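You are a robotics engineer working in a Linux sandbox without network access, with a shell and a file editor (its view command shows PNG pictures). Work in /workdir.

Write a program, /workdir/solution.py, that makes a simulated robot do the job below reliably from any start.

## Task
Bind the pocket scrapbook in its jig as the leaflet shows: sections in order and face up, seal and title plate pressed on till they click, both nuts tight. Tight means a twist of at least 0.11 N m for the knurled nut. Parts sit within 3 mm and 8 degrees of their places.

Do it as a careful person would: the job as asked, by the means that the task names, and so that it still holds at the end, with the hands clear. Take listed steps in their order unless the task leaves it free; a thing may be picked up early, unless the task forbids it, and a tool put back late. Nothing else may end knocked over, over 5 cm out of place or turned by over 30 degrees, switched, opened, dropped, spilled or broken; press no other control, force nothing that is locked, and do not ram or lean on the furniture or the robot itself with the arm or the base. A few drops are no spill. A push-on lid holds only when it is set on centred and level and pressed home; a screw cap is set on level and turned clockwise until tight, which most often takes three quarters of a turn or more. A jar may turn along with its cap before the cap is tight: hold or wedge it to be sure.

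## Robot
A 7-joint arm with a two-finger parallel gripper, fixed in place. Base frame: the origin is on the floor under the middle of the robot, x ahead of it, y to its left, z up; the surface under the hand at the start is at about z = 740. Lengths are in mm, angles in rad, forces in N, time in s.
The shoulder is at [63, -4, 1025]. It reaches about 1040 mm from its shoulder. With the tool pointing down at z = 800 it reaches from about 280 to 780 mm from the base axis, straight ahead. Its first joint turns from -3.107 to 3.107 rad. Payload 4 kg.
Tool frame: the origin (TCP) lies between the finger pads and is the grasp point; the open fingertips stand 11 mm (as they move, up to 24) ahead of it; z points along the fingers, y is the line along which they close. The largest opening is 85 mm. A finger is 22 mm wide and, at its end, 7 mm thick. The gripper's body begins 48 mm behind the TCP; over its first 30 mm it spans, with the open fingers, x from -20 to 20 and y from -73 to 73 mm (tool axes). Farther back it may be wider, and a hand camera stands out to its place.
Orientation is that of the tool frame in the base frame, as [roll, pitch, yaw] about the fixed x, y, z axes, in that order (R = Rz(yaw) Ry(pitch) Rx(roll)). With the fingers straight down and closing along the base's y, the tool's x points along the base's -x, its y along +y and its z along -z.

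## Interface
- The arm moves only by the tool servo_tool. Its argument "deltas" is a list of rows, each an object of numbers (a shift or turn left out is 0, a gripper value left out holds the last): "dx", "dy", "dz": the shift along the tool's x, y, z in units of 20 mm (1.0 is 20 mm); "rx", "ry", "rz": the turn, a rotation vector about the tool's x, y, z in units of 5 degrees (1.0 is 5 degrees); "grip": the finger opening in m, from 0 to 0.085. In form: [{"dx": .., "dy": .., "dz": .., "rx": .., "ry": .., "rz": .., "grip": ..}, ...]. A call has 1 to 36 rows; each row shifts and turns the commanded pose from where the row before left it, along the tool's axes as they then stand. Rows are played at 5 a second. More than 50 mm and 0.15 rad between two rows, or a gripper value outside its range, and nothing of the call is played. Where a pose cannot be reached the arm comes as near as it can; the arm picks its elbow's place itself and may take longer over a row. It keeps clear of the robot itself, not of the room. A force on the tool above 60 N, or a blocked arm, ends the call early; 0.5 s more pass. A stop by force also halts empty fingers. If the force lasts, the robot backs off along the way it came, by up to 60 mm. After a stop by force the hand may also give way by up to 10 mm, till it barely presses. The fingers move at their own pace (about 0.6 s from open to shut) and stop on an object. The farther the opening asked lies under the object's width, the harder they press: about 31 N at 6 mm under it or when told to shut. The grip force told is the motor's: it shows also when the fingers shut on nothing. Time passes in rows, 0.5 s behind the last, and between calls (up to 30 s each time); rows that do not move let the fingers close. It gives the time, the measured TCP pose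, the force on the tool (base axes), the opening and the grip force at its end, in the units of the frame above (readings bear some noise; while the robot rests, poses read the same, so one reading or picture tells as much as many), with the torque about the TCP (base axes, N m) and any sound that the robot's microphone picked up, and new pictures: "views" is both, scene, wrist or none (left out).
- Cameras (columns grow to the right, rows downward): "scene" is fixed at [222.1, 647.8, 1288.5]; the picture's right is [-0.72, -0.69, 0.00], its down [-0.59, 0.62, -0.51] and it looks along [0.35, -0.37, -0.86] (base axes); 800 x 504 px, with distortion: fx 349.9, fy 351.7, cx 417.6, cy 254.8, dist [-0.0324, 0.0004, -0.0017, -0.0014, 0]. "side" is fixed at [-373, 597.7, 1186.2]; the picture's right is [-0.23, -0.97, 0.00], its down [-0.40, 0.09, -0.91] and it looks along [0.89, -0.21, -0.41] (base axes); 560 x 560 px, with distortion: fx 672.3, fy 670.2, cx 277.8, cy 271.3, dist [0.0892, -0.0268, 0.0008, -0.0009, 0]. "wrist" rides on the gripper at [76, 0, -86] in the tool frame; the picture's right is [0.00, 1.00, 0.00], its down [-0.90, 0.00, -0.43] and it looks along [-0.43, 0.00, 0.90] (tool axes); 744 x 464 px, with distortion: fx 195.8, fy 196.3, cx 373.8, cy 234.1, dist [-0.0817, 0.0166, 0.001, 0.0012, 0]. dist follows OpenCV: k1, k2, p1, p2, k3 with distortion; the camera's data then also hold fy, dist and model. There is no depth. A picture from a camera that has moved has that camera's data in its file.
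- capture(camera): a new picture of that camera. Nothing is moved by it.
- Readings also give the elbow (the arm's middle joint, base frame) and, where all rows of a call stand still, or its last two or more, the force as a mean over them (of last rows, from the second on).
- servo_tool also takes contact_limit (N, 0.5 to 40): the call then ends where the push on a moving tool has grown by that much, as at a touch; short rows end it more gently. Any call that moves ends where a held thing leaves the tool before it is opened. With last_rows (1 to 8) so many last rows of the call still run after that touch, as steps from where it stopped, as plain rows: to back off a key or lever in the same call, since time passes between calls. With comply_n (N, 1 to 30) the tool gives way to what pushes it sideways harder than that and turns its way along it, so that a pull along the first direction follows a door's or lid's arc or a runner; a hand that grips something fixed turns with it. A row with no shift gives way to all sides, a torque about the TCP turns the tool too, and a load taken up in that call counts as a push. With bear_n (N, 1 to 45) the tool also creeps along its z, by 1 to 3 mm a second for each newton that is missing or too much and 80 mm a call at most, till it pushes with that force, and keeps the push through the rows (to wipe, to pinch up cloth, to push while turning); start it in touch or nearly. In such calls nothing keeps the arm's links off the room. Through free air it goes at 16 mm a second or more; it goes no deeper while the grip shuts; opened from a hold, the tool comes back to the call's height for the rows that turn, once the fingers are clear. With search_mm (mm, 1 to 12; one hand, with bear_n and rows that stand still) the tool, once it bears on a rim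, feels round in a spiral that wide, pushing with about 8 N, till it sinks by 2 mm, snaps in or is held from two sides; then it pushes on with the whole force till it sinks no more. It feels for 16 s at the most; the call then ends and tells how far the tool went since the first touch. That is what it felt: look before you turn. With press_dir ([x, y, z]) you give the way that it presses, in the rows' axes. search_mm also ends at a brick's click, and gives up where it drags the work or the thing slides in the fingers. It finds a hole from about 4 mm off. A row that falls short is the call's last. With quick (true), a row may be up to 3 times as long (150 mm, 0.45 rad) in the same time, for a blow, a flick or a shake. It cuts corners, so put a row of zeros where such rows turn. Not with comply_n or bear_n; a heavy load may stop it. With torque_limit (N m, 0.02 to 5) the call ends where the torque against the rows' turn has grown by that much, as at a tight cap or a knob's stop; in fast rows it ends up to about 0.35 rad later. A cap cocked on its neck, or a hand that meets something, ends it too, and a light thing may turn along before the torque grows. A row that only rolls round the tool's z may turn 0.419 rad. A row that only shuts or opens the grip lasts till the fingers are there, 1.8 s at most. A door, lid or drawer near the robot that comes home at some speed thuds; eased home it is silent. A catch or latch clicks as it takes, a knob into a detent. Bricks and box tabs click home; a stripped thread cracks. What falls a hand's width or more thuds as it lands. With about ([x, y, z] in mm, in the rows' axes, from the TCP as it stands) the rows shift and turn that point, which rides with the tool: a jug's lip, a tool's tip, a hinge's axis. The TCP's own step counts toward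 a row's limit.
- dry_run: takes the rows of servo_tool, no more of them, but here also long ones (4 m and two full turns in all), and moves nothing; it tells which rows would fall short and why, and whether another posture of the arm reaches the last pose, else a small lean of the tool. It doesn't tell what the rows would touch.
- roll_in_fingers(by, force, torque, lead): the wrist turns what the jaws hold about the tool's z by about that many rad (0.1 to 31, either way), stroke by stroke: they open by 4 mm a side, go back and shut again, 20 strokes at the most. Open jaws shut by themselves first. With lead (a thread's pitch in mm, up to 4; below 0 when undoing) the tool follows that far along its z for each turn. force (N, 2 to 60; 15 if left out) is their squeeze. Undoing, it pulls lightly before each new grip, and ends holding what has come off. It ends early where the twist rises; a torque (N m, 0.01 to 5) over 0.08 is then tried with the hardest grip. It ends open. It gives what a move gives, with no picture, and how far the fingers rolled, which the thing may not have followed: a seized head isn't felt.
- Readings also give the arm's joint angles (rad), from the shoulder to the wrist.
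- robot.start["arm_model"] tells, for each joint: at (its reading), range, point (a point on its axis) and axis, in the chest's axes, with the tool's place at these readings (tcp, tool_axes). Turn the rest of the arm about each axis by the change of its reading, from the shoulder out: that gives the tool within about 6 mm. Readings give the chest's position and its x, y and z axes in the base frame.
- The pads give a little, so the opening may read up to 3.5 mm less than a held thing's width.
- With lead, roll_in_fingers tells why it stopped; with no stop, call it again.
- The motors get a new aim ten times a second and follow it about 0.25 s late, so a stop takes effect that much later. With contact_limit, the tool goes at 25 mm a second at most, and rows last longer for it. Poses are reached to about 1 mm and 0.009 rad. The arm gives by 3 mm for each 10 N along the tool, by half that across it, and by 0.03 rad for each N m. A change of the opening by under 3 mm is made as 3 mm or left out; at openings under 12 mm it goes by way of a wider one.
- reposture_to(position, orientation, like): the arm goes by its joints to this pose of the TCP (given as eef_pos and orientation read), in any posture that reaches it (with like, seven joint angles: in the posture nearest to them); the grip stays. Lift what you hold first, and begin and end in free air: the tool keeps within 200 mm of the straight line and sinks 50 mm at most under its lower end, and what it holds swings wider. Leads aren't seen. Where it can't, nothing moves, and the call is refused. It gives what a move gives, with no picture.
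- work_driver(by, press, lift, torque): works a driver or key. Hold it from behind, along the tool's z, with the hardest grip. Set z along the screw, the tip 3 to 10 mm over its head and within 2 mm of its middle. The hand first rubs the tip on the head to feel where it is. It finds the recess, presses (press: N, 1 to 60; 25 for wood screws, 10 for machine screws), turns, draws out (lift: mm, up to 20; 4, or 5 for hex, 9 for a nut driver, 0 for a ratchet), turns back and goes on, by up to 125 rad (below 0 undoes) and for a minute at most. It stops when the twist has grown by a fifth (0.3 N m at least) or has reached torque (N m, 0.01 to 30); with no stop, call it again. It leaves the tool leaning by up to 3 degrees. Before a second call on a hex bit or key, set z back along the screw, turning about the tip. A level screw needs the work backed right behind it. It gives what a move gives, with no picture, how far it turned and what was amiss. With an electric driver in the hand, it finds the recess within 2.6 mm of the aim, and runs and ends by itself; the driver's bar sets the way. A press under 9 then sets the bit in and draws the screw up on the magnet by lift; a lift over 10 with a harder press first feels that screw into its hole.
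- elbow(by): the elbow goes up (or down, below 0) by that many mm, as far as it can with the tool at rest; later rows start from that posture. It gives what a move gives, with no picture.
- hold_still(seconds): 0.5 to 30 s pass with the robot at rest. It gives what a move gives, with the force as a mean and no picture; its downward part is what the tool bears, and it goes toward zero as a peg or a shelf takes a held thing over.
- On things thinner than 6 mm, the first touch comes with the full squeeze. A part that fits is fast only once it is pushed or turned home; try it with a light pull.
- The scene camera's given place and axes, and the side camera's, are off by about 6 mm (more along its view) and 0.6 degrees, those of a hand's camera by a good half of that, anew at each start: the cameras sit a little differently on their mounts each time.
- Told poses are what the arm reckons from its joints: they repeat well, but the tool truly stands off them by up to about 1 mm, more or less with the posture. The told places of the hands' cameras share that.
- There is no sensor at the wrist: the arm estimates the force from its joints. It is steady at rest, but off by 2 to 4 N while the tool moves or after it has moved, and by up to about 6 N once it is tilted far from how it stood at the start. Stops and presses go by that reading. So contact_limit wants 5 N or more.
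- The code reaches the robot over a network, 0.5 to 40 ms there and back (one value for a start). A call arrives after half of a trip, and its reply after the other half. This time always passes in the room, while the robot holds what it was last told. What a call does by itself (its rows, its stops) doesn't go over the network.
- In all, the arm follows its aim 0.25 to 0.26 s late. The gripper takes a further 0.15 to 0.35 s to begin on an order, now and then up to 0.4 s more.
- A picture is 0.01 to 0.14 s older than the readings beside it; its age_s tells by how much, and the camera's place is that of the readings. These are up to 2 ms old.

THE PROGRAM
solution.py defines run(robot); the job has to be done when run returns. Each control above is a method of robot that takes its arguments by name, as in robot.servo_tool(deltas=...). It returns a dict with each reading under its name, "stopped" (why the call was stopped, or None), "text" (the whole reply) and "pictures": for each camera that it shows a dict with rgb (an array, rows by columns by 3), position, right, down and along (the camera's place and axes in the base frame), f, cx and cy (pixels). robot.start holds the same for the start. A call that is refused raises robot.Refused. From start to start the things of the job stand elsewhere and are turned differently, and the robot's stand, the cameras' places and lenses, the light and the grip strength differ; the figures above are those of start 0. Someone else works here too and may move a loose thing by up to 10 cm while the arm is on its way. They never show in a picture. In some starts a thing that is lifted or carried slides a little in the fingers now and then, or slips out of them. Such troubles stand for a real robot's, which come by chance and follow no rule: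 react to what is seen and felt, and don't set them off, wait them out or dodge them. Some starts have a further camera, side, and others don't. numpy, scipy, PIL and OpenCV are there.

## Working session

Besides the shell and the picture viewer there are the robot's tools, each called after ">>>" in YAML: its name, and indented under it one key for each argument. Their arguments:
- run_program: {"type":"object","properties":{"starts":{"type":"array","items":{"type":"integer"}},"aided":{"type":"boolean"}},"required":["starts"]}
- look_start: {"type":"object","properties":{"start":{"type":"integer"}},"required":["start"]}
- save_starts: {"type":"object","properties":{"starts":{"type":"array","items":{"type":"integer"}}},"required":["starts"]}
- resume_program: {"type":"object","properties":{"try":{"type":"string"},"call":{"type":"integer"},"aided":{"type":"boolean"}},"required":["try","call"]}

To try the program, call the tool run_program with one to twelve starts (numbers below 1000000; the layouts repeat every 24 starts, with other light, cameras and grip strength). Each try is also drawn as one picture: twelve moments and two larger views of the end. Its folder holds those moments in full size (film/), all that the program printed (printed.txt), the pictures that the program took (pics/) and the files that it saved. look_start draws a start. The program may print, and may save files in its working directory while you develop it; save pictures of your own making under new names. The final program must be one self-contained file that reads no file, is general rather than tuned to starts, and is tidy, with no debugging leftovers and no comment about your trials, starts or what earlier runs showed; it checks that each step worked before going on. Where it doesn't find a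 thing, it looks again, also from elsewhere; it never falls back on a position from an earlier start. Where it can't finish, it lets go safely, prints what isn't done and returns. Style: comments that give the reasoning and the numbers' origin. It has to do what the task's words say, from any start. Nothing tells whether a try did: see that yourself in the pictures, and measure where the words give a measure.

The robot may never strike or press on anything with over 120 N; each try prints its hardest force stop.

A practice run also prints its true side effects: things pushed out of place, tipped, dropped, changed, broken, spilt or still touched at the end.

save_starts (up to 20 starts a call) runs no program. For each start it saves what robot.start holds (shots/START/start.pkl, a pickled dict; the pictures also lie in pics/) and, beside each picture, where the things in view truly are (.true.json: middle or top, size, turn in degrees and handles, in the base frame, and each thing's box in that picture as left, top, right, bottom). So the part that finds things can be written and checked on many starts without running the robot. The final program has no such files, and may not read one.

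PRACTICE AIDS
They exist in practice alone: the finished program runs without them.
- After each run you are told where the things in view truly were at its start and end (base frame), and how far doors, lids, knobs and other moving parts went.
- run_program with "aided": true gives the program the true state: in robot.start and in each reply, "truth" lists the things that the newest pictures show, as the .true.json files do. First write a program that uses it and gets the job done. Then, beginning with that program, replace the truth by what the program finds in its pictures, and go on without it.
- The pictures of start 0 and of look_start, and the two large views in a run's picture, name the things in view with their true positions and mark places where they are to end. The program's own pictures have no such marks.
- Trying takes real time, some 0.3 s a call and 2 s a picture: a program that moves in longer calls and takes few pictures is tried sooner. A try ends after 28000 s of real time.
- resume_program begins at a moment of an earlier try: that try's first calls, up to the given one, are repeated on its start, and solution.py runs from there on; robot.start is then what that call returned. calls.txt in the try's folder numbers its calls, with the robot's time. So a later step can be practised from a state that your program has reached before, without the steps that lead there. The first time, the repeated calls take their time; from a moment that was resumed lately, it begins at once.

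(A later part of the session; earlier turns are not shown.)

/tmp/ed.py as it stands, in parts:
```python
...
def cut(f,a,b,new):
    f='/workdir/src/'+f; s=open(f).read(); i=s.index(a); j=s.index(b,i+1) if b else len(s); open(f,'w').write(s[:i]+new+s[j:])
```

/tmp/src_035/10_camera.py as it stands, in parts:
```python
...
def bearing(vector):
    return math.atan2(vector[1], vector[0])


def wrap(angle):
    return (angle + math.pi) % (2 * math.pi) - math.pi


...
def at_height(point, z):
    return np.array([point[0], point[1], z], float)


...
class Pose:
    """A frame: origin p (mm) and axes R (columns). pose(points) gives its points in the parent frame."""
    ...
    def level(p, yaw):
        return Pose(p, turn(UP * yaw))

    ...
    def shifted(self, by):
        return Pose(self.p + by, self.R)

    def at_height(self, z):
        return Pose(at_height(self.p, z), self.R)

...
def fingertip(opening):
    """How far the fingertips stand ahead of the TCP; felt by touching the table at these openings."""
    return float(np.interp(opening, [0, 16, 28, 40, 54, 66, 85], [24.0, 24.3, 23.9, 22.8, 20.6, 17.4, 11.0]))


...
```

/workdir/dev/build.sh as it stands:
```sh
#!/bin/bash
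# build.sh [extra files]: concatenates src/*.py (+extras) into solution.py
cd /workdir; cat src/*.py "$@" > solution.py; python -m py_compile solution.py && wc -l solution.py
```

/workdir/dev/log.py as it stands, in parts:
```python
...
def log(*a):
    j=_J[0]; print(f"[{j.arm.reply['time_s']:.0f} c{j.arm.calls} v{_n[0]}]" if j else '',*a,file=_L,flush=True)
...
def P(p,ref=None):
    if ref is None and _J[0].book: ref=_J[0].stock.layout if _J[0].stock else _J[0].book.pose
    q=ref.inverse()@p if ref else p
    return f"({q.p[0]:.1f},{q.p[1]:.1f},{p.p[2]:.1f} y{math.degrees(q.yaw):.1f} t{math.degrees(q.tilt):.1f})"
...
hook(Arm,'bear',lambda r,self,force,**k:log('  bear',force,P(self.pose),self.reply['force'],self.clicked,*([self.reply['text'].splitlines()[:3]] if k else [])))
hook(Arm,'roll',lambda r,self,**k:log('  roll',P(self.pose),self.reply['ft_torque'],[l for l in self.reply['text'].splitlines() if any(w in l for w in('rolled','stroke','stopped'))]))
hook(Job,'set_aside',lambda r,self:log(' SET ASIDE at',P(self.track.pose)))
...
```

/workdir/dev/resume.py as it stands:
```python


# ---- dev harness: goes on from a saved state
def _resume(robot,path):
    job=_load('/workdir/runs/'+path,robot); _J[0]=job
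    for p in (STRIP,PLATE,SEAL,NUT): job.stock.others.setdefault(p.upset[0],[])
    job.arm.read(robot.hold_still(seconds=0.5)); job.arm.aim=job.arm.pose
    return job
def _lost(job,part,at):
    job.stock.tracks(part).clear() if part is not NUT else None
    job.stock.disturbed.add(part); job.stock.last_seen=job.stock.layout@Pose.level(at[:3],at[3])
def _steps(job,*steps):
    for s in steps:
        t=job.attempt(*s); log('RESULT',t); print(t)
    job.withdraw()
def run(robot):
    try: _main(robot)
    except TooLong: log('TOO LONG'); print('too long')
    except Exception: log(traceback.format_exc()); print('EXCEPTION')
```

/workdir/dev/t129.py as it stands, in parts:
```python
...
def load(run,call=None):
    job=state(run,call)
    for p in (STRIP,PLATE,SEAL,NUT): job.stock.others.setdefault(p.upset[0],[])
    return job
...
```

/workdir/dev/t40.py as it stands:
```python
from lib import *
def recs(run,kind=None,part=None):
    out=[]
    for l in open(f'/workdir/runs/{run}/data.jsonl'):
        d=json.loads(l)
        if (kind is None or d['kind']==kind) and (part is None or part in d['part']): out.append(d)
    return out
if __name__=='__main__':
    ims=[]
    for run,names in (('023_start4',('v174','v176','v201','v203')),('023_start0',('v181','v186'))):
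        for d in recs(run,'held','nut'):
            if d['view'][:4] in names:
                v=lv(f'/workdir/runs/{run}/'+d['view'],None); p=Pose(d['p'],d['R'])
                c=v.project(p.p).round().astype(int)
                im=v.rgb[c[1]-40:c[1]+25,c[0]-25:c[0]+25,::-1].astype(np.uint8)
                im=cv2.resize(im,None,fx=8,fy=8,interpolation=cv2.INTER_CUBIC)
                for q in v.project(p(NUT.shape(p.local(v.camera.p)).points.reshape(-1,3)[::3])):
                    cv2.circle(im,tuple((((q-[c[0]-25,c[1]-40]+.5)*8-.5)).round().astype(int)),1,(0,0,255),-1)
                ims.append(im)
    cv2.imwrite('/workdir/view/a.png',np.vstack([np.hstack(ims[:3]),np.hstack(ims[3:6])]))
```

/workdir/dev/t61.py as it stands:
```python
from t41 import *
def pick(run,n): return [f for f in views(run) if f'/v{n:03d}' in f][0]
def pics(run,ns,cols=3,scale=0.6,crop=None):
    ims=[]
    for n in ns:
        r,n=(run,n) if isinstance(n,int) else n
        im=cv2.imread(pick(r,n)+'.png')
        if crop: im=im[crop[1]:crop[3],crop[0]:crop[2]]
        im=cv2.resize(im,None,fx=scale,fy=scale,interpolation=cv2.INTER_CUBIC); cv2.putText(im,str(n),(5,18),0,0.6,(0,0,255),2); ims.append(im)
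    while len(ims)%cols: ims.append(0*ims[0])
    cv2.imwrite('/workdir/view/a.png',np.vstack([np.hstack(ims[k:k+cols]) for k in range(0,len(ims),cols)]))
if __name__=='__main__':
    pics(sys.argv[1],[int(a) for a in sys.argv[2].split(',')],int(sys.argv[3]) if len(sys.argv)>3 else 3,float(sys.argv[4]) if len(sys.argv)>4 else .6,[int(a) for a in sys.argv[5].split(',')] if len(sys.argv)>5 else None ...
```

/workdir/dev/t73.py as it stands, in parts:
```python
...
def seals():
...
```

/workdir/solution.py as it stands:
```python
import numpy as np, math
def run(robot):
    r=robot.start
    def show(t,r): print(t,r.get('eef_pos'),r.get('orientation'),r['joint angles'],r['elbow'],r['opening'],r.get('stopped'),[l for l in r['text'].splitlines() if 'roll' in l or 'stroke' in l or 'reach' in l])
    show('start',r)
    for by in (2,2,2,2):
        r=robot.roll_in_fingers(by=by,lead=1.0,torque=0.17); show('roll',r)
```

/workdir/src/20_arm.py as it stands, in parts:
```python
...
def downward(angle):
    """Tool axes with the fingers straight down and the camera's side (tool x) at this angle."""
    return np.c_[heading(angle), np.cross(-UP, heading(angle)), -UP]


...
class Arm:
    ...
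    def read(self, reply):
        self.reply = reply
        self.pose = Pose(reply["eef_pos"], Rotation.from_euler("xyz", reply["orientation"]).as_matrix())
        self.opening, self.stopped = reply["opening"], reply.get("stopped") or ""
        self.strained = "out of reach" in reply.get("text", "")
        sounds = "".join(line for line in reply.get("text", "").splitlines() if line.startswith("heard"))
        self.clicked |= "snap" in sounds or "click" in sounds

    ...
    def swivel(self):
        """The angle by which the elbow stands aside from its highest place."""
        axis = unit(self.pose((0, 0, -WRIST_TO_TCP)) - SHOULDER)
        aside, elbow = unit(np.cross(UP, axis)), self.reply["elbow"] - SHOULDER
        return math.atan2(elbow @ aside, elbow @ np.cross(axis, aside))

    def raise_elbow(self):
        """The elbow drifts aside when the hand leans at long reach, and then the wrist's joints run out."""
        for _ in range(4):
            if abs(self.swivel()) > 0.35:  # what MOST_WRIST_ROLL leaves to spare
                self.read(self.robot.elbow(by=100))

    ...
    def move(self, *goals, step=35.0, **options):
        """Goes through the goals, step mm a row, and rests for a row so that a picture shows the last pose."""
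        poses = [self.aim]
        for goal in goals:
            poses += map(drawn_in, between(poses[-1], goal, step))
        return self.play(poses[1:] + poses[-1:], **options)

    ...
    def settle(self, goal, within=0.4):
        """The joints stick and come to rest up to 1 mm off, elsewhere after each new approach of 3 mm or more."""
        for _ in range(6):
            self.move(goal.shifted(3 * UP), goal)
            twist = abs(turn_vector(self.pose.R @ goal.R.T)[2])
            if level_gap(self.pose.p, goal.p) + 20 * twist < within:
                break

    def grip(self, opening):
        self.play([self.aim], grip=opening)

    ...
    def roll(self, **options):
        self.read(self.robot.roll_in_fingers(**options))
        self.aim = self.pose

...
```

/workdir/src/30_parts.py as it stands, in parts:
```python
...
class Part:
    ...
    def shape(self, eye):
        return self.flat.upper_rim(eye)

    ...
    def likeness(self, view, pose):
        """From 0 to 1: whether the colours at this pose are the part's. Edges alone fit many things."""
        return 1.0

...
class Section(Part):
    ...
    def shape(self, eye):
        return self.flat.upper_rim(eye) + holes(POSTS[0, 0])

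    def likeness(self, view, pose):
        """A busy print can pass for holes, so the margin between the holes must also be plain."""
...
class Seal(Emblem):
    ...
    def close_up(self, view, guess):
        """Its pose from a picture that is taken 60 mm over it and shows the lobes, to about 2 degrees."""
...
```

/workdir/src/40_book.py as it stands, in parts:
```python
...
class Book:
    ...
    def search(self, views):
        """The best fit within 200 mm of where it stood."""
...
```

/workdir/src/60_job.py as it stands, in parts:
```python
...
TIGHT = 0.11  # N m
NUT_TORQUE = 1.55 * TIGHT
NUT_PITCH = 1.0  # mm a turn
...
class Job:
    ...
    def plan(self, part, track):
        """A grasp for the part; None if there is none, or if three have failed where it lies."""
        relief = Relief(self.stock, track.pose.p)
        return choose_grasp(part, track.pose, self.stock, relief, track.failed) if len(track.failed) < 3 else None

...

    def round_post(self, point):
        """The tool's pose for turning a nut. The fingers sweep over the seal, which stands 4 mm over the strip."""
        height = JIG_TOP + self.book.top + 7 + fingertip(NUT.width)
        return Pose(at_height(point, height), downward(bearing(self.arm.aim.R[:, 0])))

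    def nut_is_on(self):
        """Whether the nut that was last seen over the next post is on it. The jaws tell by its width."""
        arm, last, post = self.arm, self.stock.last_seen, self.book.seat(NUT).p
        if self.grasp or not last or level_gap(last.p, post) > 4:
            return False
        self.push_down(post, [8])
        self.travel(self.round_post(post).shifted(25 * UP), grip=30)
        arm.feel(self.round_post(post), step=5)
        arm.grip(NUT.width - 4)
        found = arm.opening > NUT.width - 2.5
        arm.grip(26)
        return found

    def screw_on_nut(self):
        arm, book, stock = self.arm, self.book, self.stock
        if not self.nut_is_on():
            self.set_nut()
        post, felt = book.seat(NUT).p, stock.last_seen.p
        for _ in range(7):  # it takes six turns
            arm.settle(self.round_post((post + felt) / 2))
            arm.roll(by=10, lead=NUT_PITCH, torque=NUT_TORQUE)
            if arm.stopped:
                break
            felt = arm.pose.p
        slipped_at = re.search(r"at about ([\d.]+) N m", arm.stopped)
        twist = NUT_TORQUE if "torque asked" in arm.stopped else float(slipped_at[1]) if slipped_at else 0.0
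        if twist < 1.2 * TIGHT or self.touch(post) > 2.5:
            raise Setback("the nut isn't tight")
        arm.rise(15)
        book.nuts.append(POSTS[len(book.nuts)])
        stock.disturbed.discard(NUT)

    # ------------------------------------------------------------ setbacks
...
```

```bash
cd /workdir; d=runs/048_start218; awk '/c655 v14/{f=1} f{print; n++} /RESULT/{if(f)exit}' $d/log.txt | cut -c1-170; grep -n "^class Seal" -A75 src/30_parts.py; cd dev; python t61.py 048_start218 16,17,19,20,21 3 2 260,130,490,360
```

```text
[941 c655 v14]   straighten swivel -0.08
[941 c655 v14]    J [ 0.83  0.22 -0.22  1.82  0.05  1.1  -0.05]
[944 c657 v15]   note seal [('(-177.7,-148.6,747.0 y17.9 t0.0)', 0.65)]
[944 c657 v15]   note overturned seal []
[949 c661 v16]   note seal [('(-177.2,-148.8,746.8 y17.9 t0.0)', 0.66)]
[951 c663 v17]   locate q 0.65 (-177.3,-148.7,747.0 y20.2 t0.0) from (-177.3,-148.7,746.8 y18.2 t0.0)
[952 c664 v17]  grasp seal (-176.8,-148.6,750.0 y17.9 t0.0) side 0 lean [0. 0.] roll -42 cover 6.5 open 33 at [0. 0.] doubt 6.9
[955 c666 v17]   feel reach_down True above goal 12.2 side [0.01 0.21] F [-1.1, -0.7, 0.1]
[956 c667 v17]   reach_down True (-176.8,-148.6,752.2 y17.9 t0.0) over goal -0.5
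[958 c668 v17]   grip 18 27.9 [-0.4, -1.7, -0.4]
[958 c669 v18]   hold MOVED [-0.62  0.    0.46] [-0.32  0.23 -0.08] seen [1.49 0.92 0.38] sup 0.69 0.61 op 27.9
[961 c672 v19]   bookfit 1 [-0.19  0.35] -0.1 sup 0.83 shown 0.22
[966 c674 v20]   hold [-0.62  0.    0.46] [-0.32  0.23 -0.08] seen [1.49 0.92 0.38] sup 0.68 0.69 op 27.9
[966 c674 v20]   bookfit 1 [ 0.04 -0.56] 0.9 sup 0.72 shown 0.44
[968 c676 v20]   offer (0, 0, 0) (10.4,-23.8,838.1 y0.1 t0.3) goal (10.6,-23.6,831.9 y0.1 t0.4)
[970 c677 v20]   feel press_on True above goal 14.2 side [0.08 0.6 ] F [0.3, -1.2, 1.0]
[976 c681 v21]   SEAL close-up (0.2,0.2,815.0 y44.0 t0.0)
[982 c684 v21]   feel align_seal False above goal -0.7 side [0.14 0.09] F [0.5, -0.8, -0.9]
[993 c693 v21]   feel align_seal False above goal 0.3 side [0.03 0.4 ] F [-1.3, -0.8, -0.1]
[999 c697 v22]   SEAL close-up (-0.4,0.1,815.0 y2.0 t0.0)
[1005 c700 v22]   feel touch True above goal 5.2 side [0.33 0.3 ] F [-0.3, -0.6, 1.5]
[1005 c700 v22]  TOUCH 1.2
[1006 c701 v22]   bear 12 (10.8,-22.4,838.6 y89.8 t0.1) [-1.7, -2.8, 10.6] False
[1008 c702 v22] HEARD ['heard: snap'] [-6.3, -7.4, 24.7]
[1008 c702 v22]   bear 24 (10.2,-22.3,838.6 y89.8 t0.4) [-6.3, -7.4, 24.7] True
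[1008 c703 v22] RESULT None
369:class Seal(Emblem):
370-    name, place = "seal", (9.5, -24.0)
371-    half, thick, width = (14.0, 14.0), 7.0, 28.0
372-    # The wax's radius every 10 degrees, with the bee upright. Its lobes tell how the seal is turned.
373-    radii = (13.4, 13.3, 13.1, 12.9, 12.8, 12.8, 12.8, 12.7, 12.6, 12.5, 12.5, 12.7, 13.0, 13.2, 13.1, 12.8, 12.3, 12.0,
374-             12.0, 12.7, 13.6, 13.6, 12.9, 12.7, 12.7, 12.8, 12.8, 12.9, 12.9, 12.8, 12.5, 12.2, 12.0, 12.2, 12.6, 13.0)
375-    # From afar, blur takes half a millimetre off it.
376-    wax = polygon([(r - 0.5) * heading(k * math.pi / 18) for k, r in enumerate(radii)], z=-1.5, trim=0, sign=1)
377-    flat = circle((0, 0, 0), 12.2)
378-    yaws = (0.0,)
379-    least = 0.42  # little else is so red
380-
381-    def shape(self, eye):
382-        return self.wax.silhouette(eye, 1.0)
383-
384-    def match(self, views, guess):
385-        return best(self.fit(views, guess.spun(angle), FLAT, NEARBY) for angle in 2 * half_turn(15))
386-
387-    def nearest(self, pose, other):
388-        """From afar the lobes are too faint to correct the turn that was known."""
389-        return Pose.level(pose.p, other.yaw)
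390-
391-    def locate(self, views, guess):
392-        fit = super().locate(views, self.match(views[:1], guess).pose)
393-        fit.pose = self.nearest(fit.pose, guess)
394-        return fit
395-
396-    def close_up(self, view, guess):
397-        """Its pose from a picture that is taken 60 mm over it and shows the lobes, to about 2 degrees."""
398-        angles, reaches = 2 * half_turn(1), np.arange(9.5, 15, 0.05)
399-        ways, pose = np.array([heading(angle) for angle in angles]), guess
400-        for _ in range(4):
401-            colours = view.sample(view.project(pose(ways[:, None] * reaches[:, None] - 1.5 * UP)))[0] + 2
402-            share = np.clip(colours @ (0, 1.25, -0.25) / colours[..., 0], 0.35, 0.85)  # as in tint, for a brighter frame
403-            share = cv2.GaussianBlur(share, (0, 0), sigmaX=4, sigmaY=1)
404-            found = reaches[np.gradient(share, axis=1).argmax(1)]
405-            pose = pose @ Pose(2 * found @ ways / len(ways))
406-        lobes = np.interp(angles, angles[::5], self.radii - np.mean(self.radii), period=2 * math.pi)
407-        misfits = [np.minimum(np.abs(np.roll(lobes, k) + np.median(found) - found), 0.5).mean() for k in range(len(angles))]
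408-        # A turn far from the guess has to fit clearly better.
409-        return pose.spun(angles[np.argmin(misfits + 0.03 * (np.abs(wrap(angles)) > 0.3))])
410-
411-    def likeness(self, view, pose):
412-        red, green, _ = view.colours(pose, circle((0, 0, 0), 9, 4)).T
413-        return ramp(np.percentile((red - green) / (red + 30), 20), 0.15, 0.35)
414-
415-    def tint(self, view):
416-        """Red shows dark and all else pale. Brass in shade is nearly as red as the wax, but has less blue in it."""
417-        share = (view.rgb @ (0, 1.5, -0.5) + 2) / (view.rgb[..., 0] + 2)
418-        return view.recoloured(np.repeat(20 + 600 * np.clip(share[..., None] - 0.3, 0, 0.3), 3, -1))
419-
420-
421-class Nut(Part):
422-    name = "nut"
423-    half, thick, width = (8.0, 8.0), 10.5, 16.0
424-    bore = circle((0, 0, 0), 2.6, 4, sign=1, weight=1.5)
425-    flat = circle((0, 0, 0), 8) + bore
426-    step = 0.9
427-    yaws = (0.0,)
428-    sides = spins = np.radians(np.arange(0, 360, 15))
429-    tips = 1.5
430-    most_pitch = 0.0
431-    lean = (0.0, 1.25)  # it stays up to 0.99, and mostly tumbles on over its side
432-
433-    def shape(self, eye):
434-        return circle((0, 0, 0), 8, 10).upper_rim(eye) + self.bore
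435-
436-    def likeness(self, view, pose):
437-        """A smooth face round a dark bore, and another colour beyond it on most sides."""
438-        face, beyond = (np.log(view.colours(pose, circle((0, 0, 0), radius, 4))) for radius in (5.3, 10.5))
439-        rough = np.abs(face - (np.roll(face, 1, 0) + np.roll(face, -1, 0)) / 2).mean()  # a gleam changes smoothly
440-        apart = np.percentile(np.abs(beyond - np.median(face, 0)).max(-1), 30)
441-        return ramp(hole_contrast(view, pose, 0, 0).mean(), -0.1, -0.4) * ramp(rough, 0.14, 0.07) * ramp(apart, 0, 0.15)
442-
443-
444-class TippedNut(Part):
```

View /workdir/view/a.png

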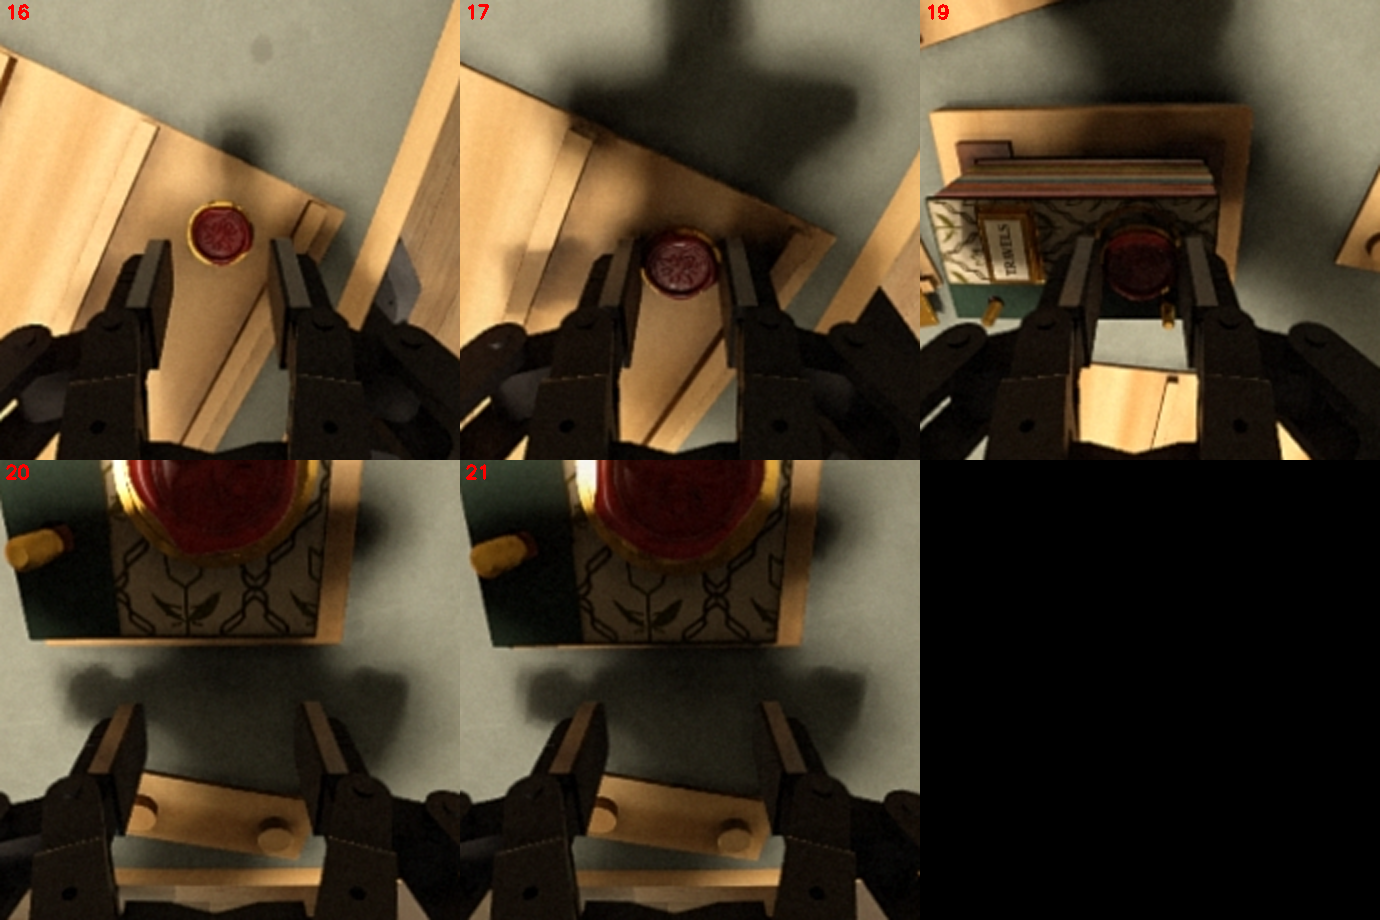

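```bash
cd /workdir/dev; cat t41.py | head -40; cat t129.py | head -30; ls ../runs/03[1-9]_*/v*_look_at_seal.png ../runs/04*/v*_look_at_seal.png | wc -l; cat sum.py | head -40
```

```text
from t40 import *
import re
def views(run):
    return sorted(f[:-4] for f in glob.glob(f'/workdir/runs/{run}/v*.png'))
def steps(run):
    out=[]
    for l in open(f'/workdir/runs/{run}/log.txt'):
        m=re.match(r'\[(\d+) c(\d+) v(\d+)\] == (\w+) (.*?) ?cpu',l)
        if m: out.append((int(m[3]),m[4],m[5]))
    return out
def calpose(run):
    for l in open(f'/workdir/runs/{run}/log.txt'):
        m=re.search(r'cal True \[(.*?)\] (\S+) \[(.*)\]',l)
        if m: return Pose.level([float(x) for x in m[1].split()],math.radians(float(m[2]))),m[3]
if __name__=='__main__':
  for s in map(int,sys.argv[1:]):
    run=f'023_start{s}'; lay,mt=calpose(run); print(run,lay.p,mt); t=tr(s%24); j=[v for k,v in t.items() if 'jig' in k][0]
    print('true jig',lay.local(tpose(j).p),j['yaw']-math.degrees(lay.yaw))
    st=steps(run); vs=views(run); names={b.name:b for b in BOARDS}
    book=Book(lay); book.layers=[BACK]; g=lay
    for (v0,kind,name),(v1,_,_) in zip(st,st[1:]):
        if name not in names: continue
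        seg=vs[v0:v1]; gate=[f for f in seg if 'approach' in f]; vb=[f for f in seg if 'view_book' in f][-2:]
        def ff(fs,blank=False):
            V=[lv(f,None) for f in fs]
            f=book.fit(V,g); q=lay.inverse()@f.pose
            return f'{q.p[0]:5.1f},{q.p[1]:5.1f},{q.p[2]:5.1f} {math.degrees(q.yaw):5.1f} s{f.support:.2f}',f.pose
        a=ff(gate[-1:])[0]; book.layers.append(names[name]); b,p=ff(vb)
        print(f'{name[:6]:6s} gate {a} | top {ff(vb[:1])[0]} | side {ff(vb[1:])[0]} | both {b}')
        g=Pose.level(at_height(p.p,JIG_TOP),p.yaw)
from st import *
def load(run,call=None):
    job=state(run,call)
    for p in (STRIP,PLATE,SEAL,NUT): job.stock.others.setdefault(p.upset[0],[])
    return job
def scan(run,call,part,ns,half=270,rests=(TABLE,RAILS),forms=None):
    job=load(run,call); job.stock.last_seen=job.stock.layout
    for n in ns:
        v=lv(pick(run,n),None)
        for form in forms or (part,*part.upset):
            job.stock.others[form]=[]; t=time.time()
            r=job.stock.note(v,form,v.camera.p,half,rests)
            if r: print(n,form.name,[(PP(t.pose,job.stock.layout),round(float(t.quality),2)) for t in r],f'{time.time()-t:.1f}s',flush=True)
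if __name__=='__main__':
    scan('035_start223',441,STRIP,[155,156,157,158,159,160,173,174,175,176,177,178,179,180],forms=STRIP.upset)
    scan('034_start213',488,PLATE,[165,166,167,170,172,173,174,175,176,177,178])
55
import sys,glob,re
for d in sorted(glob.glob(f'/workdir/runs/{sys.argv[1]}_*')):
    L=open(d+'/log.txt').read().splitlines(); step=''; ev={}
    for l in L:
        m=re.search(r'== (.*) cpu',l)
        if m: step=m[1].replace('thread ','').replace(' section','')
        for k,t in (('SETBACK',None),('DRAG','drag'),('REFIND','refind'),('STAND UP','standup'),('TOO LONG','TOOLONG'),('Traceback','EXC'),('REFUSED','refused'),('hold MOVED','moved'),('reach_down False','blocked'),('slide_on True','bump')):
            if k in l: ev.setdefault(step,[]).append(t or ('SLIP' if 'left the' in l else l.split('SETBACK ')[1][:45]))
    print(d.split('_start')[1],L[-1].split(']')[0],'; '.join(f"{s}: "+','.join(f"{e}x{v.count(e)}" if v.count(e)>1 else e for e in dict.fromkeys(v)) for s,v in ev.items()))
```

```bash
cd /workdir/dev; cat st.py | head -30; cat > t140.py <<'E'
from st import *
import pickle
data=[]
for f in sorted(glob.glob('/workdir/runs/*/v*_look_at_seal.png')):
    run=f.split('/')[3]; v=lv(f[:-4],None)
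    # the seat: 60 mm under the camera
    R=v.tool.R; yaw=bearing(R[:,0])-math.pi/2
    seat=Pose.level(v.tool(CAMERA_ON_HAND)-60*UP,yaw)
    if SEAL.likeness(v,seat)<.5: continue
    p=SEAL.close_up(v,seat); q=Pose.level(p.p,seat.yaw)
    rgb=v.plan(q,(16,16),0.2)[0]
    data.append((run,f[-22:-17],math.degrees(wrap(p.yaw-seat.yaw)),rgb,v,q))
    print(run,f.split('/')[4][:4],round(data[-1][2]),end=' | ')
ims=[]
for k,(run,n,y,rgb,v,q) in enumerate(data):
    im=np.clip(rgb/np.percentile(rgb[40:120,40:120,0],98)*200,0,255).astype(np.uint8)[...,::-1].copy(); cv2.putText(im,f'{k} {y:.0f}',(2,12),0,.45,(255,255,0),1); ims.append(im)
ims=ims[-56:]
while len(ims)%8: ims.append(0*ims[0])
cv2.imwrite('/workdir/view/a.png',np.vstack([np.hstack(ims[k:k+8]) for k in range(0,len(ims),8)]))
pickle.dump([(a,b,c,d) for a,b,c,d,_,_ in data],open('/tmp/seals.pkl','wb'))
E
cd ..; bash dev/build.sh; cd dev; python t140.py
```

```text
from t61 import *
import pickle
_PARTS={p.name:p for p in [v for v in list(globals().values()) if isinstance(v,Part)]+BOARDS+[f for q in (STRIP,PLATE,SEAL,NUT) for f in q.upset]}
G=globals()
def state(run,call=None):
    fs=sorted(glob.glob(f'/workdir/runs/{run}/state*.pkl'),key=lambda f:int(f.split('state')[-1][:-4]))
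    f=[f for f in fs if call is None or int(f.split('state')[-1][:-4])<=call][-1]
    class U(pickle.Unpickler):
        def persistent_load(self,n): return G[n[2:]] if n[:2]=='C:' else None if n in('ROBOT','REPLY') else [] if n=='VIEWS' else _PARTS[n]
    return U(open(f,'rb')).load()
def PP(p,ref):
    q=ref.inverse()@p; return f"({q.p[0]:.1f},{q.p[1]:.1f},{p.p[2]:.1f} y{math.degrees(q.yaw):.1f} t{math.degrees(q.tilt):.1f})"
def overlay(job,v,z=743,half=(400,230),step=0.6,at=(0,0)):
    lay=job.stock.layout; c=(lay@Pose((*at,0))).at_height(z); rgb,_,_=v.plan(c,half,step); im=np.ascontiguousarray(rgb[::-1,:,::-1].clip(0,255).astype(np.uint8))
    def px(p): q=c.local(p); return (int(round((q[0]+half[0])/step)),int(round((half[1]-q[1])/step)))
    for pose,h in job.stock.blocks(np.zeros(3)):
        if abs(pose.p[2]-z)<1:
            pts=[px(pose((a*h[0],b*h[1],0))) for a,b in((1,1),(1,-1),(-1,-1),(-1,1))]; cv2.polylines(im,[np.array(pts)],True,(255,0,0),1)
    return im
2516 solution.py
031_start120 v612 -8 | 031_start120 v621 -12 | 031_start121 v166 -10 | 031_start123 v290 -6 | 031_start124 v266 0 | 031_start125 v887 -2 | 031_start127 v599 2 | 032_start145 v159 10 | 032_start146 v166 4 | 032_start147 v143 -2 | 032_start151 v143 -2 | 032_start153 v147 2 | 032_start158 v159 2 | 032_start162 v151 -4 | 032_start165 v200 2 | 033_start168 v147 2 | 033_start170 v161 -2 | 033_start171 v143 0 | 033_start172 v155 0 | 033_start173 v161 2 | 033_start173 v162 10 | 033_start173 v163 4 | 033_start174 v151 2 | 033_start175 v146 0 | 033_start176 v151 0 | 033_start178 v163 -2 | 033_start179 v167 0 | 033_start191 v177 -2 | 033_start191 v178 2 | 034_start193 v153 0 | 034_start201 v149 0 | 034_start204 v152 -2 | 034_start205 v159 0 | 034_start206 v147 2 | 034_start207 v145 0 | 034_start208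 v140 -2 | 034_start208 v149 2 | 034_start209 v143 0 | 034_start211 v154 -2 | 034_start212 v152 0 | 034_start214 v151 0 | 035_start216 v143 0 | 035_start217 v149 -2 | 035_start218 v177 0 | 035_start219 v148 0 | 035_start220 v157 -2 | 035_start221 v175 2 | 035_start222 v145 0 | 035_start223 v145 0 | 035_start224 v196 0 | 035_start225 v144 0 | 035_start226 v176 0 | 035_start227 v164 0 | 048_start218 v020 44 | 048_start218 v021 2 | 
```

View /workdir/view/a.png

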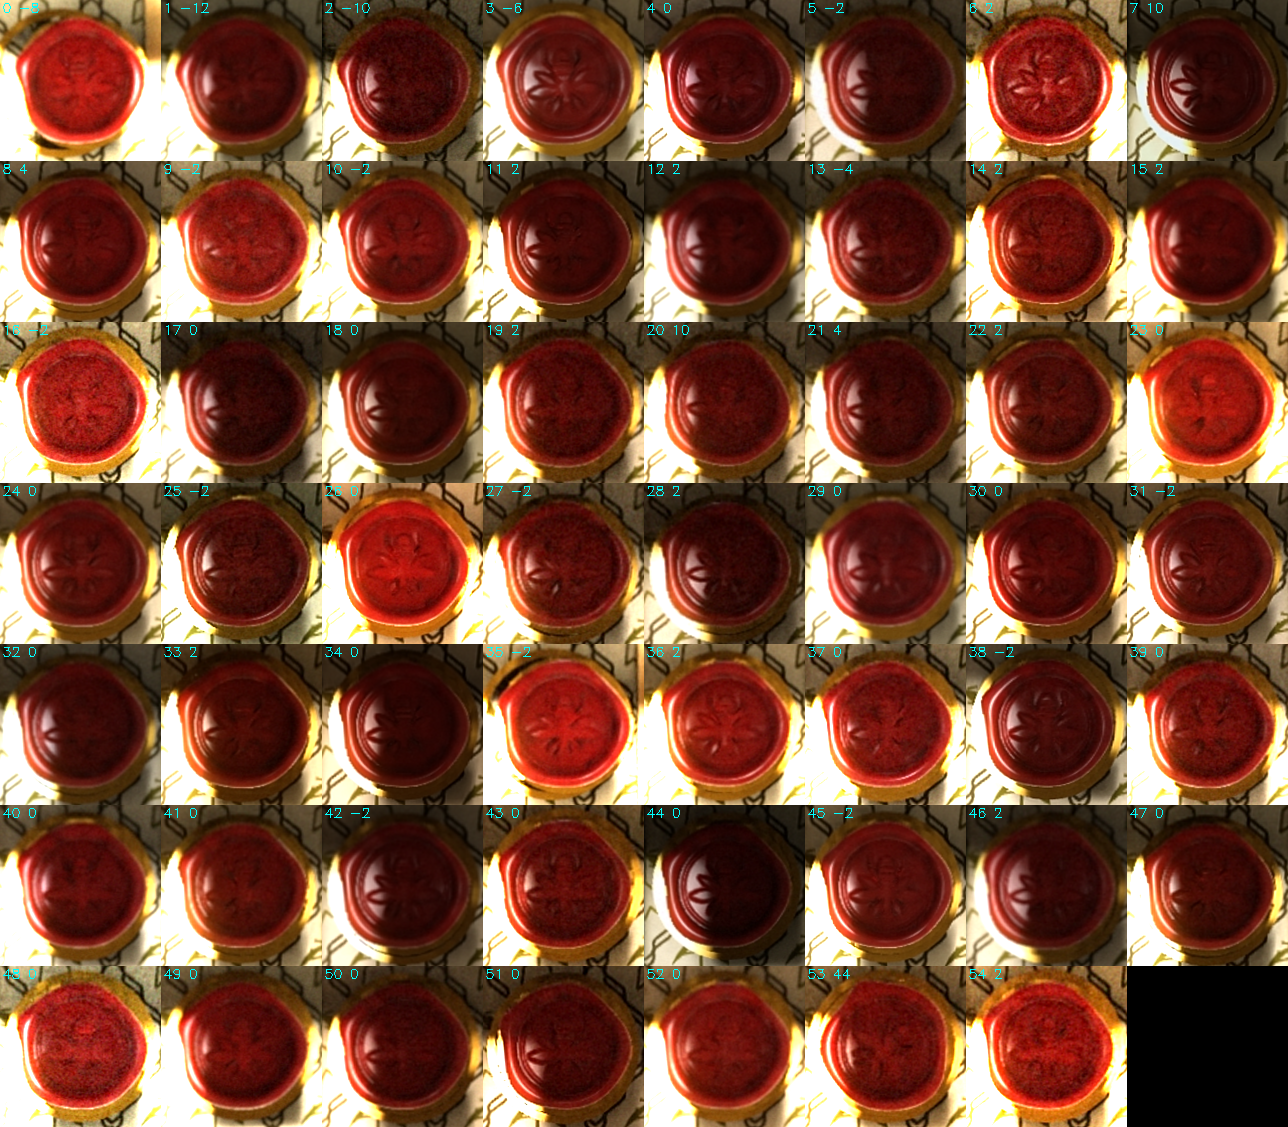

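```bash
cd /workdir/dev; python - <<'E'
import pickle,cv2,numpy as np
D=pickle.load(open('/tmp/seals.pkl','rb'))
def show(k,rot=0):
    rgb=D[k][3][::-1].astype(np.float32)   # y up
    M=cv2.getRotationMatrix2D((80,80),rot,1); rgb=cv2.warpAffine(rgb,M,rgb.shape[1::-1])
    im=np.clip(rgb/np.percentile(rgb[40:120,40:120,0],90)*170,0,255).astype(np.uint8)[...,::-1]
    im=cv2.resize(cv2.GaussianBlur(im,(0,0),.8),None,fx=2.5,fy=2.5,interpolation=cv2.INTER_CUBIC); cv2.putText(im,f'{k} rot {rot}',(4,20),0,.7,(255,255,0),2); return im
cv2.imwrite('/workdir/view/a.png',np.vstack([np.hstack([show(43),show(54),show(53)]),np.hstack([show(3),show(3,-119),show(3,-77)])]))
E
```

```text
(no output)
```

View /workdir/view/a.png

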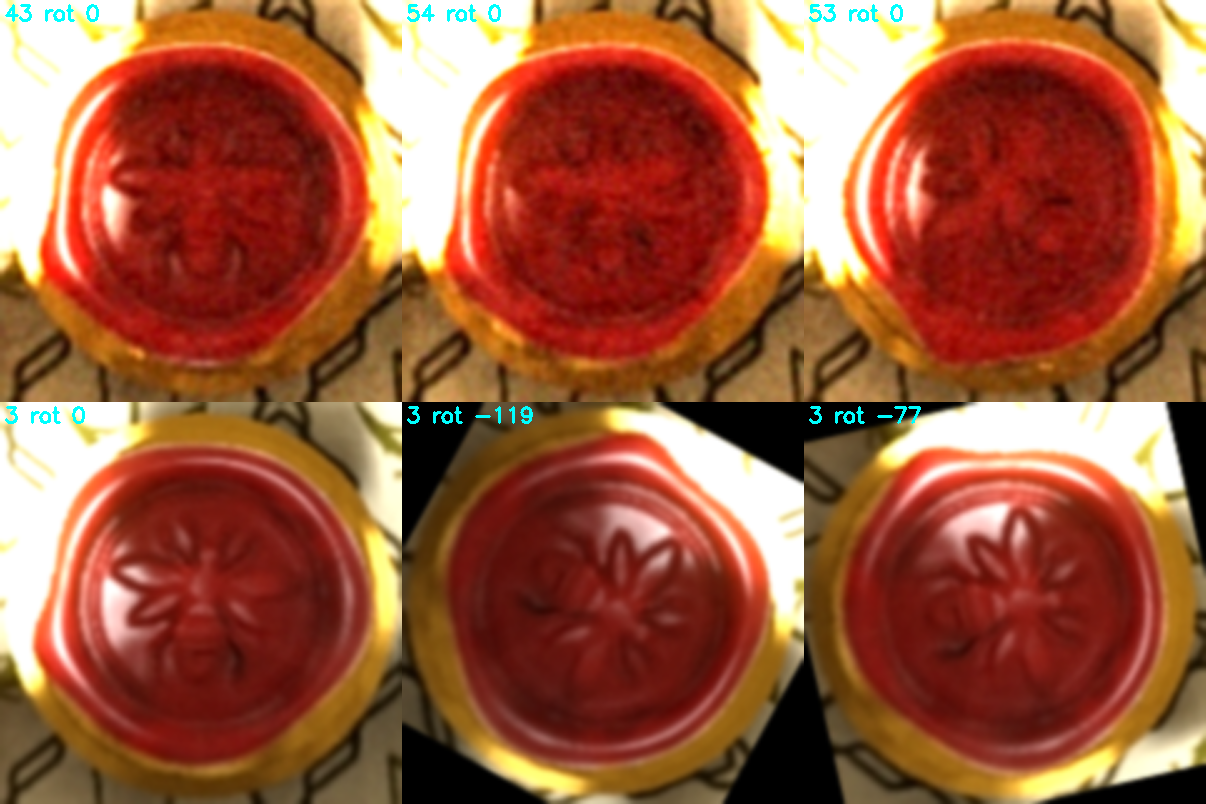

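```bash
cd /workdir; cat > solution.py <<'E'
import cv2
def run(robot):
    p=robot.capture(camera='wrist')['pictures']['wrist']; cv2.imwrite('mine.png',p['rgb'][...,::-1]); print(robot.start['eef_pos'])
E
```

```text
(no output)
```

>>> resume_program:
  try: "048_start218"
  call: 697

```text
start 218: the program ran to its end; ended at 1000 s after 1 calls; force stops 0; side effects: none; picture: runs/050_start218/film.png
truly, at the start (base frame, mm): binding jig middle [425.0, 470.0, 751.0], turned 0.0 degrees; back cover middle [272.0, 334.0, 783.0], turned 172.0 degrees; road map section middle [628.0, 545.0, 753.0], turned 14.0 degrees; marbled section middle [71.0, 354.0, 753.0], turned -7.0 degrees; ledger section middle [667.0, 410.0, 753.0], turned 18.0 degrees; bus ticket section middle [264.0, 468.0, 753.0], turned -9.0 degrees; postage section middle [713.0, 569.0, 753.0], turned 14.0 degrees; music section middle [158.0, 342.0, 753.0], turned -7.0 degrees; blue patterned section middle [544.0, 520.0, 753.0], turned 18.0 degrees; moth section middle [90.0, 492.0, 753.0], turned -9.0 degrees; dictionary section middle [751.0, 434.0, 753.0], turned 14.0 degrees; shell section middle [177.0, 480.0, 753.0], turned -7.0 degrees; front cover middle [582.0, 386.0, 753.0], turned 16.0 degrees; brass spine strip middle [392.0, 591.0, 752.0], turned 102.0 degrees; bee seal medallion middle [396.0, 309.0, 754.0], turned -13.0 degrees; title plate middle [459.0, 295.0, 753.0], turned -13.0 degrees
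truly, at the end (base frame, mm): binding jig middle [425.0, 470.0, 751.0], turned 0.0 degrees; back cover middle [425.0, 470.0, 789.0], turned 0.0 degrees; road map section middle [425.0, 470.0, 763.0], turned 0.0 degrees; marbled section middle [425.0, 471.0, 767.0], turned 0.0 degrees; ledger section middle [425.0, 470.0, 772.0], turned 0.0 degrees; bus ticket section middle [425.0, 470.0, 776.0], turned 0.0 degrees; postage section middle [426.0, 470.0, 781.0], turned 0.0 degrees; music section middle [426.0, 470.0, 785.0], turned 0.0 degrees; blue patterned section middle [426.0, 470.0, 789.0], turned 0.0 degrees; moth section middle [426.0, 471.0, 794.0], turned 0.0 degrees; dictionary section middle [426.0, 471.0, 798.0], turned 0.0 degrees; shell section middle [426.0, 471.0, 803.0], turned 0.0 degrees; front cover middle [426.0, 471.0, 807.0], turned 0.0 degrees; brass spine strip middle [392.0, 591.0, 752.0], turned 102.0 degrees; bee seal medallion middle [435.0, 447.0, 812.0], turned 42.0 degrees; title plate middle [435.0, 495.0, 810.0], turned 0.0 degrees
[434.3, 370.6, 790.1]
```

>>> resume_program:
  try: "048_start218"
  call: 733

```text
start 218: the program ran to its end; ended at 1045 s after 1 calls; force stops 0; side effects: none; picture: runs/051_start218/film.png
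truly, at the start (base frame, mm): binding jig middle [425.0, 470.0, 751.0], turned 0.0 degrees; back cover middle [272.0, 334.0, 783.0], turned 172.0 degrees; road map section middle [628.0, 545.0, 753.0], turned 14.0 degrees; marbled section middle [71.0, 354.0, 753.0], turned -7.0 degrees; ledger section middle [667.0, 410.0, 753.0], turned 18.0 degrees; bus ticket section middle [264.0, 468.0, 753.0], turned -9.0 degrees; postage section middle [713.0, 569.0, 753.0], turned 14.0 degrees; music section middle [158.0, 342.0, 753.0], turned -7.0 degrees; blue patterned section middle [544.0, 520.0, 753.0], turned 18.0 degrees; moth section middle [90.0, 492.0, 753.0], turned -9.0 degrees; dictionary section middle [751.0, 434.0, 753.0], turned 14.0 degrees; shell section middle [177.0, 480.0, 753.0], turned -7.0 degrees; front cover middle [582.0, 386.0, 753.0], turned 16.0 degrees; brass spine strip middle [392.0, 591.0, 752.0], turned 102.0 degrees; bee seal medallion middle [396.0, 309.0, 754.0], turned -13.0 degrees; title plate middle [459.0, 295.0, 753.0], turned -13.0 degrees
truly, at the end (base frame, mm): binding jig middle [425.0, 470.0, 751.0], turned 0.0 degrees; back cover middle [426.0, 470.0, 789.0], turned 0.0 degrees; road map section middle [425.0, 471.0, 763.0], turned 0.0 degrees; marbled section middle [425.0, 471.0, 767.0], turned 0.0 degrees; ledger section middle [425.0, 470.0, 772.0], turned 0.0 degrees; bus ticket section middle [425.0, 470.0, 776.0], turned 0.0 degrees; postage section middle [426.0, 470.0, 781.0], turned 0.0 degrees; music section middle [426.0, 470.0, 785.0], turned 0.0 degrees; blue patterned section middle [426.0, 470.0, 789.0], turned 0.0 degrees; moth section middle [426.0, 471.0, 794.0], turned 0.0 degrees; dictionary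 section middle [426.0, 471.0, 798.0], turned 0.0 degrees; shell section middle [426.0, 471.0, 803.0], turned 1.0 degrees; front cover middle [426.0, 471.0, 807.0], turned 1.0 degrees; brass spine strip middle [406.0, 473.0, 822.0], turned -179.0 degrees; bee seal medallion middle [435.0, 447.0, 811.0], turned 42.0 degrees; title plate middle [434.0, 495.0, 810.0], turned 0.0 degrees
[360.9, 440.6, 860.7]
```

```bash
cd /workdir; python - <<'E'
import sys; sys.path.insert(0,'/tmp')
from ed import *
cut('60_job.py','    def round_post(self, point):','    def nut_is_on(self):','''    def round_post(self, point):
        """The tool's pose for turning a nut. The fingers sweep over the seal, which stands 4 mm over the strip."""
        height = JIG_TOP + self.book.top + 7 + fingertip(NUT.width)
        # A stroke turns the hand clockwise by 2.4 rad. Near the last joint's end the hand would wander and tip the book.
        return Pose(at_height(point, height), downward(bearing(point - SHOULDER) + 1.0))

''')
cut('60_job.py','''        for _ in range(7):  # it takes six turns''','''        if twist < 1.2 * TIGHT''','''        for _ in range(7):  # it takes six turns
            tool = self.round_post((post + felt) / 2)
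            arm.move(arm.aim.at_height(tool.p[2] + 15), step=8)
            arm.raise_elbow()
            arm.move(tool.shifted(15 * UP))
            arm.settle(tool)
            arm.roll(by=10, lead=NUT_PITCH, torque=NUT_TORQUE)
            felt, stopped = arm.pose.p, arm.stopped
            arm.grip(26)  # a stiff nut can leave the jaws shut
            if stopped:
                break
        slipped_at = re.search(r"at about ([\\d.]+) N m", stopped)
        twist = NUT_TORQUE if "torque asked" in stopped else float(slipped_at[1]) if slipped_at else 0.0
''')
import re
s=open('/workdir/dev/log.py').read()
s=s.replace("log('  roll',P(self.pose),self.reply['ft_torque'],","log('  roll',P(self.pose),self.reply['ft_torque'],'op',self.opening,'sw',round(self.swivel(),2),'j7',self.reply['joint angles'][6],")
open('/workdir/dev/log.py','w').write(s)
E
cat > /tmp/m.py <<'E'
def _main(robot):
    job=_resume(robot,'048_start218/state761.pkl'); job.stock.last_seen=job.book.seat(NUT)
    job.stock.others[NUT]=[t for t in job.stock.others[NUT]]
    _steps(job,(job.screw_on_nut,),(job.screw_on_nut,))
E
bash dev/build.sh dev/log.py dev/resume.py /tmp/m.py
```

```text
2679 solution.py
```

>>> resume_program:
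  try: "048_start218"
  call: 862

```text
start 218: the program ran to its end; ended at 1868 s after 302 calls; force stops 0; side effects: none; picture: runs/052_start218/film.png
truly, at the start (base frame, mm): binding jig middle [425.0, 470.0, 751.0], turned 0.0 degrees; back cover middle [272.0, 334.0, 783.0], turned 172.0 degrees; road map section middle [628.0, 545.0, 753.0], turned 14.0 degrees; marbled section middle [71.0, 354.0, 753.0], turned -7.0 degrees; ledger section middle [667.0, 410.0, 753.0], turned 18.0 degrees; bus ticket section middle [264.0, 468.0, 753.0], turned -9.0 degrees; postage section middle [713.0, 569.0, 753.0], turned 14.0 degrees; music section middle [158.0, 342.0, 753.0], turned -7.0 degrees; blue patterned section middle [544.0, 520.0, 753.0], turned 18.0 degrees; moth section middle [90.0, 492.0, 753.0], turned -9.0 degrees; dictionary section middle [751.0, 434.0, 753.0], turned 14.0 degrees; shell section middle [177.0, 480.0, 753.0], turned -7.0 degrees; front cover middle [582.0, 386.0, 753.0], turned 16.0 degrees; brass spine strip middle [392.0, 591.0, 752.0], turned 102.0 degrees; bee seal medallion middle [396.0, 309.0, 754.0], turned -13.0 degrees; title plate middle [459.0, 295.0, 753.0], turned -13.0 degrees
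truly, at the end (base frame, mm): binding jig middle [424.0, 470.0, 751.0], turned 0.0 degrees; back cover middle [513.0, 469.0, 774.0], turned 171.0 degrees; road map section middle [512.0, 468.0, 797.0], turned 171.0 degrees; marbled section middle [512.0, 469.0, 792.0], turned 171.0 degrees; ledger section middle [512.0, 468.0, 788.0], turned 171.0 degrees; bus ticket section middle [513.0, 469.0, 783.0], turned 171.0 degrees; postage section middle [513.0, 469.0, 779.0], turned 171.0 degrees; music section middle [513.0, 469.0, 774.0], turned 170.0 degrees; blue patterned section middle [514.0, 469.0, 770.0], turned 170.0 degrees; moth section middle [514.0, 470.0, 766.0], turned 170.0 degrees; dictionary section middle [515.0, 470.0, 761.0], turned 170.0 degrees; shell section middle [515.0, 471.0, 757.0], turned 170.0 degrees; front cover middle [515.0, 470.0, 753.0], turned 170.0 degrees; brass spine strip middle [518.0, 503.0, 746.0], turned 142.0 degrees; bee seal medallion middle [506.0, 436.0, 744.0], turned -29.0 degrees; title plate middle [511.0, 496.0, 749.0], turned 170.0 degrees
None
too long
```

```bash
cd /workdir; wc -l runs/052_start218/log.txt; grep "==\|elbow\|SET\|RESULT\|HEARD\|set_nut\|grasp\|  roll \|STOP\|TOUCH\|NUT" runs/052_start218/log.txt | cut -c1-230 | head -50
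```

```text
123 runs/052_start218/log.txt
[1253 c762 v0] == screw_on_nut cpu 1
[1257 c765 v0]  TOUCH 0.2
[1286 c784 v6]  grasp nut (-18.8,47.1,824.3 y-89.9 t0.0) side 180 lean [0. 0.] roll 34 cover 12.8 open 30 at [0. 0.] doubt 5.0
[1293 c790 v7]  SET RIGHT
[1300 c794 v7]   elbow -0.37
[1306 c797 v7]   elbow -0.64
[1332 c809 v8]   elbow 0.4
[1340 c815 v10]  grasp nut (192.9,-205.8,750.5 y0.0 t0.0) side 30 lean [0. 0.] roll 5 cover 9.0 open 30 at [0. 0.] doubt 3.5
[1364 c831 v13]   feel set_nut True above goal 10.2 side [0.46 0.15] F [-1.3, -0.9, 0.3]
[1371 c837 v13]   feel set_nut True above goal 5.5 side [ 0.24 -0.22] F [-0.8, -1.6, 0.4]
[1415 c844 v13]   roll (-18.1,34.9,840.8 y-100.5 t0.2) [-0.09, -0.26, 0.01] op 24.1 sw 0.29 j7 -2.51 ['fingers rolled: 10.001', 'strokes: 4']
[1466 c853 v13]   roll (-17.9,34.7,840.9 y-100.1 t0.4) [-0.09, 0.02, -0.13] op 24.1 sw 0.31 j7 -2.482 ['fingers rolled: 10.001', 'strokes: 4']
[1518 c863 v13]   roll (-18.9,34.7,841.4 y-100.6 t0.4) [-0.13, 0.02, -0.18] op 24.8 sw 0.33 j7 -2.485 ['fingers rolled: 10.001', 'strokes: 4']
[1572 c871 v13] STOP the twist at the wrist rose to the torque asked for (-19.2,33.7,840.2 y56.4 t0.4) [0.2, -0.9, -2.2] 25.2
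[1572 c871 v13]   roll (-19.2,33.7,840.2 y56.4 t0.4) [-0.1, -0.06, -0.17] op 25.2 sw -0.18 j7 -0.089 ['fingers rolled: 8.116', 'strokes: 5', 'stopped: the twist at the wrist rose to the torque asked for']
[1577 c875 v13]  TOUCH 1.4
[1578 c876 v13] RESULT None
[1578 c876 v13] == screw_on_nut cpu 10
[1604 c895 v21]  grasp nut (120.9,60.0,753.5 y0.0 t0.0) side 45 lean [-0.  3.] roll -3 cover 9.4 open 30 at [0. 0.] doubt 7.9
[1610 c899 v21] STOP stopped in row 1: the held thing left the tool; the commanded pose is now the measured one (120.8,59.8,772.4 y44.8 t3.0) [0.6, 0.0, 0.6] 6.1
[1610 c899 v21] SETBACK stopped in row 1: the held thing left the tool; the commanded pose is now the measured one
[1622 c906 v24]   elbow -0.36
[1631 c912 v26]  grasp nut (68.6,6.6,750.5 y0.0 t0.0) side 0 lean [0. 0.] roll -48 cover 9.0 open 30 at [0. 0.] doubt 7.4
[1642 c921 v28] STOP stopped in row 3: the held thing left the tool; the commanded pose is now the measured one (70.9,8.2,835.8 y-0.1 t0.4) [0.7, -0.1, 1.0] 20.1
[1642 c921 v28] SETBACK stopped in row 3: the held thing left the tool; the commanded pose is now the measured one
[1670 c941 v36] SETBACK the book is not in sight
[1702 c961 v44] SETBACK the book is not in sight
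[1734 c981 v52] SETBACK the book is not in sight
[1765 c1001 v60] SETBACK the book is not in sight
[1796 c1021 v68] SETBACK the book is not in sight
[1828 c1041 v76] SETBACK the book is not in sight
[1859 c1061 v84] SETBACK the book is not in sight
```

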